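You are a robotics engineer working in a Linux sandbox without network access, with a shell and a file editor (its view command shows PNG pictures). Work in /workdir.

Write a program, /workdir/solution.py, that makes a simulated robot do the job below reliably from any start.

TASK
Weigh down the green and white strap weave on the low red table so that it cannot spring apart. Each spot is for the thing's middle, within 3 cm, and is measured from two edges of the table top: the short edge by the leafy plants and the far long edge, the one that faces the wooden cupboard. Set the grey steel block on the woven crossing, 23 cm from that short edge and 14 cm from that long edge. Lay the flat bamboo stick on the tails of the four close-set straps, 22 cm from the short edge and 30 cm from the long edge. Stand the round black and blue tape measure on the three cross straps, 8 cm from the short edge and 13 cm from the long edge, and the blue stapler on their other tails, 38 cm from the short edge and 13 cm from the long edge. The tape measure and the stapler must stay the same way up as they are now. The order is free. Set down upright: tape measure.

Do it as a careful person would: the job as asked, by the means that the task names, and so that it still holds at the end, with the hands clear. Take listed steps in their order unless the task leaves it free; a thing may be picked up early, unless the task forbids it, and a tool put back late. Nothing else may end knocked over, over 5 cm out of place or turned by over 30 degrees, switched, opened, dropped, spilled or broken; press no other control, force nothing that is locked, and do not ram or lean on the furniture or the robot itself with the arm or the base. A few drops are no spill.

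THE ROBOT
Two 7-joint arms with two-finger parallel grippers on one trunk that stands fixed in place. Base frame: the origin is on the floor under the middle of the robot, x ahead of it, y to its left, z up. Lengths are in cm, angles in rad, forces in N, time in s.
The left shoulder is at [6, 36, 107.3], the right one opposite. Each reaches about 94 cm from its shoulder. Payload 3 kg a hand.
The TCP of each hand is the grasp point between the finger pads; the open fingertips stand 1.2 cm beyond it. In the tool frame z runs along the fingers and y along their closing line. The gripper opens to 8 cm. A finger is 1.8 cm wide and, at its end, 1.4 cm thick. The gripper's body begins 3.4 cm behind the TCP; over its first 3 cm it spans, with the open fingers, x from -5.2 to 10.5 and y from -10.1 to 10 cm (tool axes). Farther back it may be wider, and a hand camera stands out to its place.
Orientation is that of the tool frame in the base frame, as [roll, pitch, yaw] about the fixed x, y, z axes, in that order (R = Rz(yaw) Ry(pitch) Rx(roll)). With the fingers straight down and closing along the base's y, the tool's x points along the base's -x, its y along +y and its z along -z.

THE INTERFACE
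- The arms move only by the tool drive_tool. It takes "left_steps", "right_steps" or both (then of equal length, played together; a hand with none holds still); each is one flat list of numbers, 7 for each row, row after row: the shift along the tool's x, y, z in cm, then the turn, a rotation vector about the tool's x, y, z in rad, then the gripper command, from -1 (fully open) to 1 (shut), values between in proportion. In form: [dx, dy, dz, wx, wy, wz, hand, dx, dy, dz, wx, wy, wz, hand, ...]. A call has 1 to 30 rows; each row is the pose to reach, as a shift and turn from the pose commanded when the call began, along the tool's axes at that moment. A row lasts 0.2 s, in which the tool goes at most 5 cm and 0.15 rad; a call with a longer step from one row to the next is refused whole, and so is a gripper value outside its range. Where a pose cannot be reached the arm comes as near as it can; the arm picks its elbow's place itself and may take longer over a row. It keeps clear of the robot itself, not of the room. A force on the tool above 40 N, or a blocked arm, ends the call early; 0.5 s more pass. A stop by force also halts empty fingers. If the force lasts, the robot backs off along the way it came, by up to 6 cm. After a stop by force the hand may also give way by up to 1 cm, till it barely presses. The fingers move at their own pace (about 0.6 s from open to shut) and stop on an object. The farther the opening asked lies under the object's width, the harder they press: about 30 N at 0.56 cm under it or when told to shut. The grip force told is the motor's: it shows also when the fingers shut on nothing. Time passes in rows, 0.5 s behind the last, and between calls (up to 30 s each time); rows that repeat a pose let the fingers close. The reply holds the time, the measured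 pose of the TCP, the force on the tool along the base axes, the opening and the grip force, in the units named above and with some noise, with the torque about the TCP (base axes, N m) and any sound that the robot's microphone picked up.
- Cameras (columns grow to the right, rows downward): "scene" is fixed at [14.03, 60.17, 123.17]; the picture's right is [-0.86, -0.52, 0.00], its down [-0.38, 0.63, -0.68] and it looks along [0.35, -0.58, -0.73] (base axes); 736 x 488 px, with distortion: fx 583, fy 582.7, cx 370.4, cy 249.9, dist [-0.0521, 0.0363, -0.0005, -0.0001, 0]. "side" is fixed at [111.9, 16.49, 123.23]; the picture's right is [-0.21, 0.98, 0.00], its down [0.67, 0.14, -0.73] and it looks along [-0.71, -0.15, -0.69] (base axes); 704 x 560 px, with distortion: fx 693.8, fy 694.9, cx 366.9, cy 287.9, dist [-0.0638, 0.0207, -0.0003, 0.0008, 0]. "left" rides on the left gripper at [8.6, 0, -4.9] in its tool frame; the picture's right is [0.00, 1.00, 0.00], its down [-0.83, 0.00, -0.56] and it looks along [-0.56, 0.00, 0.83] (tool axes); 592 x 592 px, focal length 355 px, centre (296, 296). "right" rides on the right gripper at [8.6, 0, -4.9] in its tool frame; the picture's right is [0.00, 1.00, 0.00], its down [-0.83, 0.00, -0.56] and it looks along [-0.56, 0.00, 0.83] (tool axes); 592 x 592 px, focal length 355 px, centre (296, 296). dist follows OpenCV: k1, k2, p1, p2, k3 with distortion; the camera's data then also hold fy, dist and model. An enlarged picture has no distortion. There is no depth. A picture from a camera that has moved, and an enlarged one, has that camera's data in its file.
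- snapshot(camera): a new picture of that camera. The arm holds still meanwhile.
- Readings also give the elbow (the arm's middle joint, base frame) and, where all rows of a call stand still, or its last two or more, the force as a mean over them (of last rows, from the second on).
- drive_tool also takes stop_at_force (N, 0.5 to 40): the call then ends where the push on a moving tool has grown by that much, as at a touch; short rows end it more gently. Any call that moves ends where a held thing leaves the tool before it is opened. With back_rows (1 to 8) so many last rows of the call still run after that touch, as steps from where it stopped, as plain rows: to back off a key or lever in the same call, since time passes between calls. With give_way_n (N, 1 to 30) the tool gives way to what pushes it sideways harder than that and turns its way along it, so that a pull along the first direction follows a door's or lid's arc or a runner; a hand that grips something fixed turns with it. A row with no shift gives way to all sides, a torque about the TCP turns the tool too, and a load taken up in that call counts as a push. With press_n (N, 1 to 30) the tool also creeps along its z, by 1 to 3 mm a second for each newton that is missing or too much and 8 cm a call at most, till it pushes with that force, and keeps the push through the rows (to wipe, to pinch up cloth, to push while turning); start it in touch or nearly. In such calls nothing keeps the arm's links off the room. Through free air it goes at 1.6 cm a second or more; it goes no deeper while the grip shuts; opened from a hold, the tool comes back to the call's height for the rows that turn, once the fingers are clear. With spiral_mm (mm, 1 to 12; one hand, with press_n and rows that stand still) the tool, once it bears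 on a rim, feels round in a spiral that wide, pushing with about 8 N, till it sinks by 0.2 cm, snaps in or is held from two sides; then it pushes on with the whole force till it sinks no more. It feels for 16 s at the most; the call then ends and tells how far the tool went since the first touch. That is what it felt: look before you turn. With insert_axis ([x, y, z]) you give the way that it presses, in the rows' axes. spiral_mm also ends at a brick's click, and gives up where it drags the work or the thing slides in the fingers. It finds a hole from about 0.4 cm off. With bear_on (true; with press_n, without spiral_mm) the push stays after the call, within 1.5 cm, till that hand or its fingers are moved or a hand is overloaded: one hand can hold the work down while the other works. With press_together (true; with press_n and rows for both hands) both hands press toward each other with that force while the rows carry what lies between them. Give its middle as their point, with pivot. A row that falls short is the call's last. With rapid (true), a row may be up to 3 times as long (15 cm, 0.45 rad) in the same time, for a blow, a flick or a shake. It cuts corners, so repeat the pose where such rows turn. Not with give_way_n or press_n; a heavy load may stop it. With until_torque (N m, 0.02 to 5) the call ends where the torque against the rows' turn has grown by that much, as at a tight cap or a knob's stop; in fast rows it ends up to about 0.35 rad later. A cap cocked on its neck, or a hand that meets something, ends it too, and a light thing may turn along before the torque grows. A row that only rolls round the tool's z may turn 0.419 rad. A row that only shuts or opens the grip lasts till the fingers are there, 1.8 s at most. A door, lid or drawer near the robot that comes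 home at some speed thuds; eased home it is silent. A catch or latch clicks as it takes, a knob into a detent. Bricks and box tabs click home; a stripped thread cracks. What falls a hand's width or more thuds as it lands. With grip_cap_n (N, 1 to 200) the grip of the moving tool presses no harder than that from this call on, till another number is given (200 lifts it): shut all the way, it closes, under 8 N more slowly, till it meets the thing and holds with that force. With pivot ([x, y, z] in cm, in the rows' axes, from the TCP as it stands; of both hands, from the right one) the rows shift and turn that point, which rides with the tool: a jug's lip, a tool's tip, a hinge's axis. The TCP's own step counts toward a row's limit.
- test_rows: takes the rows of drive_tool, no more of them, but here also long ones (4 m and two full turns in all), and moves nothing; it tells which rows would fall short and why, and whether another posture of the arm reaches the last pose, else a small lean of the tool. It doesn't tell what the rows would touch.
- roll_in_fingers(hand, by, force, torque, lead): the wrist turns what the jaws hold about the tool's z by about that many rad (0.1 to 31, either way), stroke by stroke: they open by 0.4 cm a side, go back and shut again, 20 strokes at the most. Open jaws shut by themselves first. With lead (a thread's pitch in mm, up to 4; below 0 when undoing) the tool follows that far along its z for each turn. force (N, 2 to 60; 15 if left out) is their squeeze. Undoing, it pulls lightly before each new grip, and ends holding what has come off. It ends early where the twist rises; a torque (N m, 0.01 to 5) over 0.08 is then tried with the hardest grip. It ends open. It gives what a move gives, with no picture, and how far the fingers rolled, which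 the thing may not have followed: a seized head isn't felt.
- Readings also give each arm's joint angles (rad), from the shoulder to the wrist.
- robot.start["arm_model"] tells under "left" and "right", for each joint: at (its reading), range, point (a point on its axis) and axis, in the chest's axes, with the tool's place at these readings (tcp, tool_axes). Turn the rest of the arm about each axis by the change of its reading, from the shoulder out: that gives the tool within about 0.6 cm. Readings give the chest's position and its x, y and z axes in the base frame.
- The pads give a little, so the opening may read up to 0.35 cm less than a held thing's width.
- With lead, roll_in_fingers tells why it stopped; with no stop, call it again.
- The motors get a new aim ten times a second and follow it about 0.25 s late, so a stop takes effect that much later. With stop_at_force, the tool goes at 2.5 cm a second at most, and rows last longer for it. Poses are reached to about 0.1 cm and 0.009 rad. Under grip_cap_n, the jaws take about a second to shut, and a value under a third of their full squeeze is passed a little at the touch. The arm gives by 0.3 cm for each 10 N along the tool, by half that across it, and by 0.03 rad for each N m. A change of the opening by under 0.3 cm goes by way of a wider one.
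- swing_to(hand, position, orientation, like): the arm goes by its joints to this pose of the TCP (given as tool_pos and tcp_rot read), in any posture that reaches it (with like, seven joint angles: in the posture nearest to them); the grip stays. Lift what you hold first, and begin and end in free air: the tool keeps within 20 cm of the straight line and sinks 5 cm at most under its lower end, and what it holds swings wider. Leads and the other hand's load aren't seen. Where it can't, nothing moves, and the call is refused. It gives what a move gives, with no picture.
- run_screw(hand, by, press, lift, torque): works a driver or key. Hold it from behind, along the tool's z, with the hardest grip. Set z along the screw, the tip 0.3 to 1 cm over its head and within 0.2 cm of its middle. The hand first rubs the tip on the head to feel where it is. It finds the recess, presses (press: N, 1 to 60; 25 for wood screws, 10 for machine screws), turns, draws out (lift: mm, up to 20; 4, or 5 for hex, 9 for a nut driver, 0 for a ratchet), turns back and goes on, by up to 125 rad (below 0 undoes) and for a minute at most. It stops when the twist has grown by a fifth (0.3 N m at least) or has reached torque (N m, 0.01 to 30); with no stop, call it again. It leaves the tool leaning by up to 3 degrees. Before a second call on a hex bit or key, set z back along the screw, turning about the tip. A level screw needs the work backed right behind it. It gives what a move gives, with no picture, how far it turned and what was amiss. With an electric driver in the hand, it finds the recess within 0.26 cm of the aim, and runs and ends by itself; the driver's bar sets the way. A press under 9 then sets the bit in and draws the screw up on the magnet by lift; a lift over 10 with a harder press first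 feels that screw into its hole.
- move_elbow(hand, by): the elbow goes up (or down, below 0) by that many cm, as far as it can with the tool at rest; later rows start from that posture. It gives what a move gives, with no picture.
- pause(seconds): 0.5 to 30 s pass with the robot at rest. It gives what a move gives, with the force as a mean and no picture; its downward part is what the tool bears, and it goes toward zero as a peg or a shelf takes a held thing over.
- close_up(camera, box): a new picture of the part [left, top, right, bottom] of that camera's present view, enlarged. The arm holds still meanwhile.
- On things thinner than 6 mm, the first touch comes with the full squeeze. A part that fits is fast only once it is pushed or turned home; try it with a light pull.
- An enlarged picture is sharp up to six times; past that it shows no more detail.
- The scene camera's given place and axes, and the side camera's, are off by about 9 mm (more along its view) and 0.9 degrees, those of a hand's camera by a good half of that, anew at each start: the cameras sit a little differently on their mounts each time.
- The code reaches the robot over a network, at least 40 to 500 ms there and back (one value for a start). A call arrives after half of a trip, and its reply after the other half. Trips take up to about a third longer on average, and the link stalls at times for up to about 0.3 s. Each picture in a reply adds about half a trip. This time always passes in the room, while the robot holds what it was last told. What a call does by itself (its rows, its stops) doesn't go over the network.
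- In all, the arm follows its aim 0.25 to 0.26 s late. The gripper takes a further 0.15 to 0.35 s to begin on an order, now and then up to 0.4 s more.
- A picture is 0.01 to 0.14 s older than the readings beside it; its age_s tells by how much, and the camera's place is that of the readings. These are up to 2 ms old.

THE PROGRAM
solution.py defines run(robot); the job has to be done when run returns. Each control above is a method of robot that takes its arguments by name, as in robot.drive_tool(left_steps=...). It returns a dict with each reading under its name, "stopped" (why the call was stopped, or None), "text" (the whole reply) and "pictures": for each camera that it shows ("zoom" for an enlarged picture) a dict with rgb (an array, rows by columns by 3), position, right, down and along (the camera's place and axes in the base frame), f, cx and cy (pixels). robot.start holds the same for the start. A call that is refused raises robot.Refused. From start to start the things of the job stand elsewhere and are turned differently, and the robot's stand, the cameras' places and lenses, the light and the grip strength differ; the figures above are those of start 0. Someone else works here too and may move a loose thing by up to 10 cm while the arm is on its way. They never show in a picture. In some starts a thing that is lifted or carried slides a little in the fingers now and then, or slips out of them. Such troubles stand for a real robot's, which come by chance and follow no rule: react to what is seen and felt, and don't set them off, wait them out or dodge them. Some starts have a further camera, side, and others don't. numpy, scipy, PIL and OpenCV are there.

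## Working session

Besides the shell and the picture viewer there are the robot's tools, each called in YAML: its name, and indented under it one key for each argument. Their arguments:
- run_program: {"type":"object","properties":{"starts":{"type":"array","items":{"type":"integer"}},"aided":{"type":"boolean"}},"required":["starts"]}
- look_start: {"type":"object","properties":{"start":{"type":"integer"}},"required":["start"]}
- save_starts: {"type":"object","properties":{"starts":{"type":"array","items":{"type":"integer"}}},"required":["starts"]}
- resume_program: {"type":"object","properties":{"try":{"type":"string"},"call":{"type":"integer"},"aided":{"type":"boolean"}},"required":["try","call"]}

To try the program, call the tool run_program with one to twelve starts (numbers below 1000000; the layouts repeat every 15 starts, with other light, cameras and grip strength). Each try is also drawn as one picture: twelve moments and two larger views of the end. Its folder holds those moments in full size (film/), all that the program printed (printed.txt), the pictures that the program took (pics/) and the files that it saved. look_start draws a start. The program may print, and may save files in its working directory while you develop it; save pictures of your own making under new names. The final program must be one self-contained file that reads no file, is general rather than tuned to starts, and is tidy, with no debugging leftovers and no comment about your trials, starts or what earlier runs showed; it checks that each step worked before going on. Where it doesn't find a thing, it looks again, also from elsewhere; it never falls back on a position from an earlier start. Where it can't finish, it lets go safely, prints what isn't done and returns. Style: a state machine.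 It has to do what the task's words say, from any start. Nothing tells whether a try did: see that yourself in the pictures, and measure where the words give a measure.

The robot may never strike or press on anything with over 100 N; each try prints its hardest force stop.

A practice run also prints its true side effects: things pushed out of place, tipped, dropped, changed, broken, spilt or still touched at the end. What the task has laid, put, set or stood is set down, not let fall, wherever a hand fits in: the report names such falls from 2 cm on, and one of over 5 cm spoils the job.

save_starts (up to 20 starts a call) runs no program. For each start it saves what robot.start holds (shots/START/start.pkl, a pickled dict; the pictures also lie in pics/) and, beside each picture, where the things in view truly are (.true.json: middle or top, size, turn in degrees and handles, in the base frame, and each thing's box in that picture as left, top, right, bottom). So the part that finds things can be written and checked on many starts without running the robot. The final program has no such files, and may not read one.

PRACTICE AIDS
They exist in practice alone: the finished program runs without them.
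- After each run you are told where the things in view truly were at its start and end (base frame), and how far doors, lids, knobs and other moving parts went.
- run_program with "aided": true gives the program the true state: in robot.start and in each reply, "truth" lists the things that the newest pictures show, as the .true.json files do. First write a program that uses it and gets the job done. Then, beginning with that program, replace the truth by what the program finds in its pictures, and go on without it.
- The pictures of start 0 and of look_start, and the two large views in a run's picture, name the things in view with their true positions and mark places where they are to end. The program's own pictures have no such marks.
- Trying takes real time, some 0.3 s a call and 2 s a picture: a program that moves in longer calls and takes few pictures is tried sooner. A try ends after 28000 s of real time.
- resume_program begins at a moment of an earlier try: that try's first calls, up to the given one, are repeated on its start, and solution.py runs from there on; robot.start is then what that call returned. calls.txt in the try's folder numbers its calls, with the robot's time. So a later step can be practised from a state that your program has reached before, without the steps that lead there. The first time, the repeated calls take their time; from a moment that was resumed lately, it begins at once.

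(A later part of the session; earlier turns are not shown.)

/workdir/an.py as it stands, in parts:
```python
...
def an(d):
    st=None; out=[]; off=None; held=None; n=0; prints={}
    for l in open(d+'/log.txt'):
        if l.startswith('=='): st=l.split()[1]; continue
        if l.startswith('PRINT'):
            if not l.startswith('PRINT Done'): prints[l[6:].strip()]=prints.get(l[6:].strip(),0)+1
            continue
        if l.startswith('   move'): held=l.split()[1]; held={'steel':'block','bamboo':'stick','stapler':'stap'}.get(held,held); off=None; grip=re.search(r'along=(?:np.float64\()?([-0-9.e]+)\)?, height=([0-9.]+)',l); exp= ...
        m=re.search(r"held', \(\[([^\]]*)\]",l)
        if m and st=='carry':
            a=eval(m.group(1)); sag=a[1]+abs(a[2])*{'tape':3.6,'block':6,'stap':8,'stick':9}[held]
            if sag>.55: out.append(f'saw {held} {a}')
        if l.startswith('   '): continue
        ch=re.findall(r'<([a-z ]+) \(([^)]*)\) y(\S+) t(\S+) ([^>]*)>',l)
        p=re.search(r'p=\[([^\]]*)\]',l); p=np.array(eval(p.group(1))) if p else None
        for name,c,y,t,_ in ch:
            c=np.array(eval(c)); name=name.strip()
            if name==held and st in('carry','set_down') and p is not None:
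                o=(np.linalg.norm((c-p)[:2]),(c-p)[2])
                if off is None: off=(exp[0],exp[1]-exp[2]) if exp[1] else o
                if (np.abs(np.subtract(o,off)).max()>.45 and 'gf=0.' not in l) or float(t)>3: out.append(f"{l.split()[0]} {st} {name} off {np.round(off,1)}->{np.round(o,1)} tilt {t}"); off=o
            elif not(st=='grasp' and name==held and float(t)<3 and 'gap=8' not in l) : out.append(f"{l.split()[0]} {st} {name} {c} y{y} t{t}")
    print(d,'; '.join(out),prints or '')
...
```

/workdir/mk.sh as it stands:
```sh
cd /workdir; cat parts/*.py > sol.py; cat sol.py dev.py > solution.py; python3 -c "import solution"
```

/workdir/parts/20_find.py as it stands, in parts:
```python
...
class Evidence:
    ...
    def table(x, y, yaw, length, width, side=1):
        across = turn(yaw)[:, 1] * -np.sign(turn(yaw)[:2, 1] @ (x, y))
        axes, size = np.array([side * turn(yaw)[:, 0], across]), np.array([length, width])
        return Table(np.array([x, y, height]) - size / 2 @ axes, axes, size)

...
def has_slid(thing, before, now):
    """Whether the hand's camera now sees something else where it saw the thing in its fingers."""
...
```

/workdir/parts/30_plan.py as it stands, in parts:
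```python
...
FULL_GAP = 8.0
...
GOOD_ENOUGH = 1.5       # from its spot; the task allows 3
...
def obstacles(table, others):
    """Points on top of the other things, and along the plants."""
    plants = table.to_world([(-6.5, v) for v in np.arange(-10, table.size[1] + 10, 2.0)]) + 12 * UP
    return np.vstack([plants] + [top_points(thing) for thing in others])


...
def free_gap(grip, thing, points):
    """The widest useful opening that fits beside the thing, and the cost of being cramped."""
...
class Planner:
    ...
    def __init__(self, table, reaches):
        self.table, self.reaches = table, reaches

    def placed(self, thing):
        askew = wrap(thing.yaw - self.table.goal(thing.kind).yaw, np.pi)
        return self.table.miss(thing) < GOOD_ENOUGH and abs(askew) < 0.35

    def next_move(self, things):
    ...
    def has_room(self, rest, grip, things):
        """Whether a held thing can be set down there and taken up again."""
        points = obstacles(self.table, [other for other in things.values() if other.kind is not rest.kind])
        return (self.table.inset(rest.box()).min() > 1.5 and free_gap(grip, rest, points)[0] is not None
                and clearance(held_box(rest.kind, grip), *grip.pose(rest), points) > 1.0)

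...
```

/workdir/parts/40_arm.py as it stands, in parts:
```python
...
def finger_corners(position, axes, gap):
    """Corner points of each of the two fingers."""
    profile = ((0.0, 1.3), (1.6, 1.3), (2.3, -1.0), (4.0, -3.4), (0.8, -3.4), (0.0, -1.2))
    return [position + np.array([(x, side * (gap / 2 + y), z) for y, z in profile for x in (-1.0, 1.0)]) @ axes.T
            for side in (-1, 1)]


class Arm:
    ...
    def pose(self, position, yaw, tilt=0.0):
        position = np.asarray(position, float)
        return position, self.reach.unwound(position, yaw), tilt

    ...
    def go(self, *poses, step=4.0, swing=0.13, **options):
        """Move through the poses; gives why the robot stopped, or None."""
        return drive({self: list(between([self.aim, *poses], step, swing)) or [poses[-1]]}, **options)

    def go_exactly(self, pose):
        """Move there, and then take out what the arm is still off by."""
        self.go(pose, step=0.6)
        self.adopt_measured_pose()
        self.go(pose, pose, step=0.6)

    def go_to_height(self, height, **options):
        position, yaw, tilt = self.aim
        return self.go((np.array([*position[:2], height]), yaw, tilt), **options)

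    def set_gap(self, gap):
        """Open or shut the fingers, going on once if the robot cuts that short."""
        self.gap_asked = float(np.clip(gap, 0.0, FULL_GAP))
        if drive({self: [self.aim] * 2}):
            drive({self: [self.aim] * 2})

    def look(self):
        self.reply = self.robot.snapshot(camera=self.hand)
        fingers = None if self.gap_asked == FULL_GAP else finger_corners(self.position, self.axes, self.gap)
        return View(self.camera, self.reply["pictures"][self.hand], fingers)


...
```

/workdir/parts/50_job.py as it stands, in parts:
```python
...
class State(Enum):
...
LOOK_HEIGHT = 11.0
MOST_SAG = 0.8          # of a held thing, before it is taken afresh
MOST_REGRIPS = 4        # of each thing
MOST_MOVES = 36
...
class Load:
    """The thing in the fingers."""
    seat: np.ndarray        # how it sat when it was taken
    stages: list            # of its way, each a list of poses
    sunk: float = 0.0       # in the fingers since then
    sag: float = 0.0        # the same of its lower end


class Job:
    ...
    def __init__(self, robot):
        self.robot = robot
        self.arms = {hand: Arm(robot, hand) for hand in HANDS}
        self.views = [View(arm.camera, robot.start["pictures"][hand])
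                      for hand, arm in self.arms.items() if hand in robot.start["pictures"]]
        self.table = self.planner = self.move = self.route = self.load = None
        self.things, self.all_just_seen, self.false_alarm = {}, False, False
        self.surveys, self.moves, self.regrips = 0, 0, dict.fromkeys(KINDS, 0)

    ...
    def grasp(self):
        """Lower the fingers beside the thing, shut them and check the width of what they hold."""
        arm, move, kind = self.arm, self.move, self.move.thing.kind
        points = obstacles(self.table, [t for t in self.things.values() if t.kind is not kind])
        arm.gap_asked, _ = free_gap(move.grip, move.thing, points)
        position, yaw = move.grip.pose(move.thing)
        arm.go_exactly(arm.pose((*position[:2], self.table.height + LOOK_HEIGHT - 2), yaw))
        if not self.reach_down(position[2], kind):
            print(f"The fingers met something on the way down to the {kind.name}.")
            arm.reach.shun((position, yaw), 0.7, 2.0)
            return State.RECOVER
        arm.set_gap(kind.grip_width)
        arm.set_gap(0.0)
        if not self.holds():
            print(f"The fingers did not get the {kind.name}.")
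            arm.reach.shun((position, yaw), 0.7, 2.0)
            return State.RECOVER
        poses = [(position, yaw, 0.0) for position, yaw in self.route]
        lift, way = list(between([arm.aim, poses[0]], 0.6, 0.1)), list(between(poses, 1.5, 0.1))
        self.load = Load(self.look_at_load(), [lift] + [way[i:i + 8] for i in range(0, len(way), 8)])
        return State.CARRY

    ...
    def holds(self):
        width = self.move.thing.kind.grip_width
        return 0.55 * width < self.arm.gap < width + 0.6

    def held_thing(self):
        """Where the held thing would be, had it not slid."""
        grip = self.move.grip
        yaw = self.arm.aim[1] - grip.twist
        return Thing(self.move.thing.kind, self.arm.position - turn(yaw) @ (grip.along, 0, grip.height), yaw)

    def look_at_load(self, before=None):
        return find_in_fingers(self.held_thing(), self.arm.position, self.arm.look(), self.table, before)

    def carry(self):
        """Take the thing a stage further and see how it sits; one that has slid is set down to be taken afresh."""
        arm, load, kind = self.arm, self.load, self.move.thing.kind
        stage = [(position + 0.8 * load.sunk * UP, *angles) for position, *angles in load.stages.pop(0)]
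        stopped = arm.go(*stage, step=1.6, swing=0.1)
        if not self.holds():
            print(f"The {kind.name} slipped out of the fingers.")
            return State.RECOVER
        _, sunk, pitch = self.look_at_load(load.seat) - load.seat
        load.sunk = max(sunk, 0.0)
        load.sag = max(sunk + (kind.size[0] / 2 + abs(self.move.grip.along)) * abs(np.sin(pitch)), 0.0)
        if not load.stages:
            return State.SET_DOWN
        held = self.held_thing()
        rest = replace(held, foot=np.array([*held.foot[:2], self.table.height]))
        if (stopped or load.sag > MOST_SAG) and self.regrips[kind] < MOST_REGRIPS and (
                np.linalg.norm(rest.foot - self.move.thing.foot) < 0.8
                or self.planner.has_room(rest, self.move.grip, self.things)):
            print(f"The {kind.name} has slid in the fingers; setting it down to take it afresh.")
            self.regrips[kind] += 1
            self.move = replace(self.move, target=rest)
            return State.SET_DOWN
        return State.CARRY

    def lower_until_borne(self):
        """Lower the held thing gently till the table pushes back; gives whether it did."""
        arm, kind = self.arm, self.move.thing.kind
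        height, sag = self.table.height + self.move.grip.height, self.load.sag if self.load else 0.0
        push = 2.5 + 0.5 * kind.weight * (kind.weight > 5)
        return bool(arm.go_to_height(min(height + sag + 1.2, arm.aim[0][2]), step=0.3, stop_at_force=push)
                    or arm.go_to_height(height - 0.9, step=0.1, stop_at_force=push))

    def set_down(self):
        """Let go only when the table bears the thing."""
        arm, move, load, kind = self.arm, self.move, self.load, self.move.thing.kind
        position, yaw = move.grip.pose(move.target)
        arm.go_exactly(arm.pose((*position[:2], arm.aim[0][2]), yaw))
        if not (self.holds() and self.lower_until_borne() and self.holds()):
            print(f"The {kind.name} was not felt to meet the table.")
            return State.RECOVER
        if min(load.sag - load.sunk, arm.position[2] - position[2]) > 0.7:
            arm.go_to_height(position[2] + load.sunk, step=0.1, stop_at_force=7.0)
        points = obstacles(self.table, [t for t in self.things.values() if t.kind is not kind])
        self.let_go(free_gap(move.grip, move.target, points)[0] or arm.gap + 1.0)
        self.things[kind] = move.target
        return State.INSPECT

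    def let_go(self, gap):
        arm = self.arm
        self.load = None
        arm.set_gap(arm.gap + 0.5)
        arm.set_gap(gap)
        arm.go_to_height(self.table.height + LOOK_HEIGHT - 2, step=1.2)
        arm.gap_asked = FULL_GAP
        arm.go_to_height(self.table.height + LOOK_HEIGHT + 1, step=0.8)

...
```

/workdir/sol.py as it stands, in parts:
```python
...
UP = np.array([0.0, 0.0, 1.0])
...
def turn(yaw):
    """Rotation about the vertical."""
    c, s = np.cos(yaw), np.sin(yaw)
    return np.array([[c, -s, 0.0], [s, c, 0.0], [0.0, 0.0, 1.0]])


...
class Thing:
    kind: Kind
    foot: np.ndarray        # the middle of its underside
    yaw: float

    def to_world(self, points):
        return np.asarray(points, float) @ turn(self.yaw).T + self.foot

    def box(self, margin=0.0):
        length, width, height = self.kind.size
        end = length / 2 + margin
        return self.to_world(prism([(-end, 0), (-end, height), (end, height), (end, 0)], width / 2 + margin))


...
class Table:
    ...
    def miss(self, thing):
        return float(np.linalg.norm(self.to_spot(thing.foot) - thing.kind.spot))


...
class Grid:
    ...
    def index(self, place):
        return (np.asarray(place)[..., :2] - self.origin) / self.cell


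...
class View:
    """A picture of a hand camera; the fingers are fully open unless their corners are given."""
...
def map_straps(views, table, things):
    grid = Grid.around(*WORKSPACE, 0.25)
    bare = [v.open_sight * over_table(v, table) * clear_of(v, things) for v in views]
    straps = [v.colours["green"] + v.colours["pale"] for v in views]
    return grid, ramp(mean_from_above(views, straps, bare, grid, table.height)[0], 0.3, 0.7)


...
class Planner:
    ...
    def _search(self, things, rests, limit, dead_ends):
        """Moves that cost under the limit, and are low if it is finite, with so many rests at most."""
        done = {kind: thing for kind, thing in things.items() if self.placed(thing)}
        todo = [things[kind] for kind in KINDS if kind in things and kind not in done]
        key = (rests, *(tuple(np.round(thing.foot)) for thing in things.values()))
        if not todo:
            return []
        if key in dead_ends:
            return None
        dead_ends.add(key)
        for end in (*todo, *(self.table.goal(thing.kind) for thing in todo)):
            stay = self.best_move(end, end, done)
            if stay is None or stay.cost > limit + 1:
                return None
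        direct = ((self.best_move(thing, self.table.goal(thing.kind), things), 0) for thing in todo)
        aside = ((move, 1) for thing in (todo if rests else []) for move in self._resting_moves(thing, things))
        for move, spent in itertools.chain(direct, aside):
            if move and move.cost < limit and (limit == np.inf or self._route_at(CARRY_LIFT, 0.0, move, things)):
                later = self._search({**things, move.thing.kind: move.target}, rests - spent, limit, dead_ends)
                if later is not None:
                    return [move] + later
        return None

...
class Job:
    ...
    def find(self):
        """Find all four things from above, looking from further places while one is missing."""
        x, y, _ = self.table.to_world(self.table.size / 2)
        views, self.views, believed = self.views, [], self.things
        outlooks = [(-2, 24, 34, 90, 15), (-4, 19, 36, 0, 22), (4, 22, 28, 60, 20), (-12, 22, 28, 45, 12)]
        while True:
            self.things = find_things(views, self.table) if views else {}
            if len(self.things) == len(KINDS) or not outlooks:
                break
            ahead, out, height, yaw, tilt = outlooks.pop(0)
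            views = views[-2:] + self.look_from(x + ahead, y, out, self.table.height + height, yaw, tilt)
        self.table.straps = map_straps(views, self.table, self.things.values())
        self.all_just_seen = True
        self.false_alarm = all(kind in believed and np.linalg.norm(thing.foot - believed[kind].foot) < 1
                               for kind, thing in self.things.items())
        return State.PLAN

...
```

```bash
cd /workdir && python3 - <<'E'
p='parts/40_arm.py'; s=open(p).read()
s=s.replace('''        self.reply = self.robot.snapshot(camera=self.hand)
        fingers = None if self.gap_asked == FULL_GAP else finger_corners(self.position, self.axes, self.gap)
        return View(self.camera, self.reply["pictures"][self.hand], fingers)
''','''        fingers = None if self.gap_asked == FULL_GAP else finger_corners(self.position, self.axes, self.gap)
        return View(self.camera, self.robot.snapshot(camera=self.hand)["pictures"][self.hand], fingers)
''')
open(p,'w').write(s)

p='parts/50_job.py'; s=open(p).read()
def rep(a,b):
    global s
    assert s.count(a)==1,a
    s=s.replace(a,b)
rep('''MOST_SAG = 0.8          # of a held thing, before it is taken afresh
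''','''SLIDE_ALLOWANCE = 1.5   # more lift for a thing that has slid and cannot be set down yet
''')
rep('''    seat: np.ndarray        # how it sat when it was taken
    stages: list            # of its way, each a list of poses
    sunk: float = 0.0       # in the fingers since then
    sag: float = 0.0        # the same of its lower end
''','''    seat: View              # how it sat in them when it was taken
    stages: list            # of its way, each a list of poses
    slid: bool = False
''')
rep('''self.load = Load(self.look_at_load(), [lift]''','''self.load = Load(arm.look(), [lift]''')
i=s.index('    def held_thing(self):'); j=s.index('    def let_go(self')
s=s[:i]+'''    def carry(self):
        """Take the thing a stage further and see how it sits; one that has slid is set down to be taken afresh."""
        arm, move, load, kind = self.arm, self.move, self.load, self.move.thing.kind
        stage = [(position + SLIDE_ALLOWANCE * load.slid * UP, *angles) for position, *angles in load.stages.pop(0)]
        stopped = arm.go(*stage, step=1.6, swing=0.1)
        if self.holds() and not load.slid and has_slid(move.thing, load.seat, arm.look()):
            load.slid = True
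            arm.go(arm.aim)
        if not self.holds():
            print(f"The {kind.name} slipped out of the fingers.")
            return State.RECOVER
        if not load.stages:
            return State.SET_DOWN
        yaw = arm.aim[1] - move.grip.twist
        below = arm.position - turn(yaw) @ (move.grip.along, 0, 0)
        rest = Thing(kind, np.array([*below[:2], self.table.height]), yaw)
        if (stopped or load.slid) and self.regrips[kind] < MOST_REGRIPS and (
                np.linalg.norm(rest.foot - move.thing.foot) < 0.8
                or self.planner.has_room(rest, move.grip, self.things)):
            print(f"The {kind.name} has slid in the fingers; setting it down to take it afresh.")
            self.regrips[kind] += 1
            self.move = replace(move, target=rest)
            return State.SET_DOWN
        return State.CARRY

    def lower_until_borne(self, warily):
        """Lower the held thing gently till the table pushes back; gives whether it did."""
        arm, kind = self.arm, self.move.thing.kind
        height = self.table.height + self.move.grip.height
        push = 2.5 + 0.5 * kind.weight * (kind.weight > 5)
        if not warily and arm.go_to_height(min(height + 1.2, arm.aim[0][2]), step=0.3, stop_at_force=push):
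            return True
        return bool(arm.go_to_height(height - 0.9, step=0.1, stop_at_force=push))

    def set_down(self):
        """Let go only when the table bears the thing; one that touches early is eased flat first."""
        arm, move, kind = self.arm, self.move, self.move.thing.kind
        position, yaw = move.grip.pose(move.target)
        arm.go_exactly(arm.pose((*position[:2], arm.aim[0][2]), yaw))
        if not (self.holds() and self.lower_until_borne(self.load.slid) and self.holds()):
            print(f"The {kind.name} was not felt to meet the table.")
            return State.RECOVER
        if arm.position[2] - position[2] > 0.7:
            arm.go_to_height(position[2], step=0.1, stop_at_force=6.0)
        points = obstacles(self.table, [t for t in self.things.values() if t.kind is not kind])
        self.let_go(free_gap(move.grip, move.target, points)[0] or arm.gap + 1.0)
        self.things[kind] = move.target
        self.planner.unsettled.discard(kind)
        return State.INSPECT

'''+s[j:]
rep('''        self.load = None
        arm.set_gap(arm.gap + 0.5)''','''        arm.set_gap(arm.gap + 0.5)''')
rep('''            self.lower_until_borne()
            self.let_go(arm.gap + 1.4)
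        self.load = None
''','''            self.lower_until_borne(warily=True)
            self.let_go(arm.gap + 1.4)
''')
rep('''        poses = [(position, yaw, 0.0) for position, yaw in self.route]
''','''        self.planner.unsettled.add(kind)
        poses = [(position, yaw, 0.0) for position, yaw in self.route]
''')
open(p,'w').write(s)
p='parts/30_plan.py'; s=open(p).read()
rep('''        self.table, self.reaches = table, reaches
''','''        self.table, self.reaches = table, reaches
        self.unsettled = set()      # kinds that were taken up and not set down again by hand
''')
rep('''        return self.table.miss(thing) < GOOD_ENOUGH and abs(askew) < 0.35
''','''        return self.table.miss(thing) < GOOD_ENOUGH and abs(askew) < 0.35
''')
open(p,'w').write(s)
E
grep -n "placed" parts/*.py; cat t_plan.py
```

```text
parts/30_plan.py:136:    def placed(self, thing):
parts/30_plan.py:146:        moves = (self.best_move(t, self.table.goal(t.kind), things) for t in things.values() if not self.placed(t))
parts/30_plan.py:151:        done = {kind: thing for kind, thing in things.items() if self.placed(thing)}
import sol as S,json,glob,pickle,numpy as np,time
N={S.TAPE:'tape measure',S.STAPLER:'stapler',S.BLOCK:'steel weight',S.STICK:'bamboo packing stick'}
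st=pickle.load(open('shots/0/start.pkl','rb'))
def mk(c,yaw=88):
    ax=np.array([S.turn(np.radians(yaw))[:,0],S.turn(np.radians(yaw))[:,1]]); size=np.array([63.,44]); g=S.Grid.around(*S.WORKSPACE,1.)
    return S.Table(np.array([c[0],c[1],52.])-size/2@ax,ax,size,(g,np.zeros(g.shape)))
def sim(tb,things):
    P=S.Planner(tb,{h:S.Reach(st,h) for h in S.HANDS}); out=[]; t=time.time(); hi=0
    for i in range(10):
        m=P.next_move(things)
        if not m: break
        r=P.route(m,things); lift=r[0][0][2]-52-m.grip.height; hi=max(hi,lift)
        L=sum(np.linalg.norm(a[0]-b[0]) for a,b in zip(r,r[1:]))
        out.append(f"{m.thing.kind.name.split()[-1][:5]}{'' if P.placed(m.target) else '*'}:{m.hand[0]},a{m.grip.along:.1f},c{m.cost:.1f},z{lift:.0f},L{L:.0f}")
        things={**things,m.thing.kind:m.target}
    return all(P.placed(t) for t in things.values()),round(time.time()-t,1),hi,out
if __name__=='__main__':
  for s in range(15):
    T={}
    for f in glob.glob(f'shots/{s}/pics/*.true.json'):
        for t in json.load(open(f))['things']: T[t['name']]=t
    things={k:S.Thing(k,np.array([*T[n]['centre'][:2],52.]),np.radians(90)) for k,n in N.items()}
    r=sim(mk(T['low table']['centre']),things); print(s,*r[:2],*r[3])
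```

```bash
cd /workdir && python3 - <<'E'
def rep(a,b):
    global s
    assert s.count(a)==1,a
    s=s.replace(a,b)
p='parts/30_plan.py'; s=open(p).read()
rep('''        self.unsettled = set()      # kinds that were taken up and not set down again by hand
''','')
rep("GOOD_ENOUGH and abs(askew) < 0.35","GOOD_ENOUGH and abs(askew) < 0.35 and not thing.fallen")
rep("key = (rests, *(tuple(np.round(thing.foot)) for thing in things.values()))","key = (rests, len(todo), *(tuple(np.round(thing.foot)) for thing in things.values()))")
open(p,'w').write(s)
p='parts/05_things.py'; s=open(p).read()
rep('''    yaw: float

    def to_world''','''    yaw: float
    fallen: bool = False    # out of the fingers, so that it has yet to be set down properly

    def to_world''')
open(p,'w').write(s)
p='parts/50_job.py'; s=open(p).read()
rep('''        self.planner.unsettled.add(kind)
''','''        self.things[kind] = replace(move.thing, fallen=True)
''')
rep('''        self.planner.unsettled.discard(kind)
''','')
rep('''        self.table.straps = map_straps(views, self.table, self.things.values())
''','''        for kind in self.things.keys() & believed.keys():
            self.things[kind] = replace(self.things[kind], fallen=believed[kind].fallen)
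        self.table.straps = map_straps(views, self.table, self.things.values())
''')
s=s.replace("fallen=","unsettled=").replace(".fallen",".unsettled")
open(p,'w').write(s)
for p in('parts/05_things.py','parts/30_plan.py'):
    s=open(p).read()
    s=s.replace("fallen: bool = False    # out of the fingers, so that it has yet to be set down properly","unsettled: bool = False     # taken up, and not yet set down again by hand").replace("thing.fallen","thing.unsettled")
    open(p,'w').write(s)
s=open('an.py').read()
i=s.index("        m=re.search(r\"held'"); j=s.index("        if l.startswith('   '): continue")
s=s[:i]+'''        m=re.search(r"held', ([0-9.]+)",l)
        if m and float(m.group(1))>3: out.append(f'saw {held} {m.group(1)}%')
'''+s[j:]
open('an.py','w').write(s)
E
sed -i 's/^    foot: np.ndarray        # the middle of its underside/    foot: np.ndarray            # the middle of its underside/' parts/05_things.py
sh mk.sh; python3 -m pyflakes sol.py 2>&1 | head; sed -n '/^class Job/,$p' sol.py | sed -n '60,135p'
```

```text
python3.13: No module named pyflakes
        x, y, _ = self.table.to_world(self.table.size / 2)
        views, self.views, believed = self.views, [], self.things
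        outlooks = [(-2, 24, 34, 90, 15), (-4, 19, 36, 0, 22), (4, 22, 28, 60, 20), (-12, 22, 28, 45, 12)]
        while True:
            self.things = find_things(views, self.table) if views else {}
            if len(self.things) == len(KINDS) or not outlooks:
                break
            ahead, out, height, yaw, tilt = outlooks.pop(0)
            views = views[-2:] + self.look_from(x + ahead, y, out, self.table.height + height, yaw, tilt)
        for kind in self.things.keys() & believed.keys():
            self.things[kind] = replace(self.things[kind], unsettled=believed[kind].unsettled)
        self.table.straps = map_straps(views, self.table, self.things.values())
        self.all_just_seen = True
        self.false_alarm = all(kind in believed and np.linalg.norm(thing.foot - believed[kind].foot) < 1
                               for kind, thing in self.things.items())
        return State.PLAN

    def confirm(self, kind, view):
        """The thing as a close view shows it near where it is believed to be, or None."""
        thing = self.things[kind]
        in_front = [other for other in self.things.values() if other.kind is not kind and hides(other, thing, view)]
        return find_thing(kind, [view], self.table, in_front, [thing])

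    # Moving one thing

    def plan(self):
        """Choose the next move, or end once a fresh look shows nothing left that can be done."""
        self.move = self.planner.next_move(self.things) if self.moves < MOST_MOVES else None
        if self.move is None:
            return State.FINISH if self.all_just_seen else State.FIND
        self.moves += 1
        return State.APPROACH

    def approach(self):
        """Hover over the thing and make sure that it, and the others, are still where they were."""
        arm, kind = self.arm, self.move.thing.kind
        other = next(a for a in self.arms.values() if a is not arm)
        self.all_just_seen = False
        if np.linalg.norm(other.aim[0] - self.park_pose(other)[0]) > 1:
            other.go(self.park_pose(other))
        position, yaw = self.move.grip.pose(self.move.thing)
        hover, look = (arm.pose((*position[:2], self.table.height + h), yaw) for h in (TRAVEL_HEIGHT, LOOK_HEIGHT))
        ends = self.move.poses()
        for count in (1, 2):
            if not arm.can_reach([hover] + [arm.pose(*end) for end in ends[:count]]):
                arm.reach.shun(ends[count - 1], 3.0, np.inf)
                return State.PLAN
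        if arm.go(hover, look):
            return State.RECOVER
        views = [arm.look(), other.look()]
        thing = self.confirm(kind, views[0])
        if not self.false_alarm and (thing is None or any(has_moved(t, views) for t in self.things.values())):
            print(f"Something seems to have moved before taking the {kind.name}; looking again.")
            return State.RECOVER
        thing, self.false_alarm = thing or self.things[kind], False
        shift = np.linalg.norm(thing.foot - self.things[kind].foot)
        self.things[kind] = thing
        move = self.planner.best_move(thing, self.move.target, self.things, [arm.hand], self.move.grip.twist)
        if move is None or shift > 1.5:
            return State.PLAN
        self.move, self.route = move, self.planner.route(move, self.things)
        return State.GRASP

    def grasp(self):
        """Lower the fingers beside the thing, shut them and check the width of what they hold."""
        arm, move, kind = self.arm, self.move, self.move.thing.kind
        points = obstacles(self.table, [t for t in self.things.values() if t.kind is not kind])
        arm.gap_asked, _ = free_gap(move.grip, move.thing, points)
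        position, yaw = move.grip.pose(move.thing)
        arm.go_exactly(arm.pose((*position[:2], self.table.height + LOOK_HEIGHT - 2), yaw))
        if not self.reach_down(position[2], kind):
            print(f"The fingers met something on the way down to the {kind.name}.")
            arm.reach.shun((position, yaw), 0.7, 2.0)
            return State.RECOVER
        arm.set_gap(kind.grip_width)
        arm.set_gap(0.0)
```

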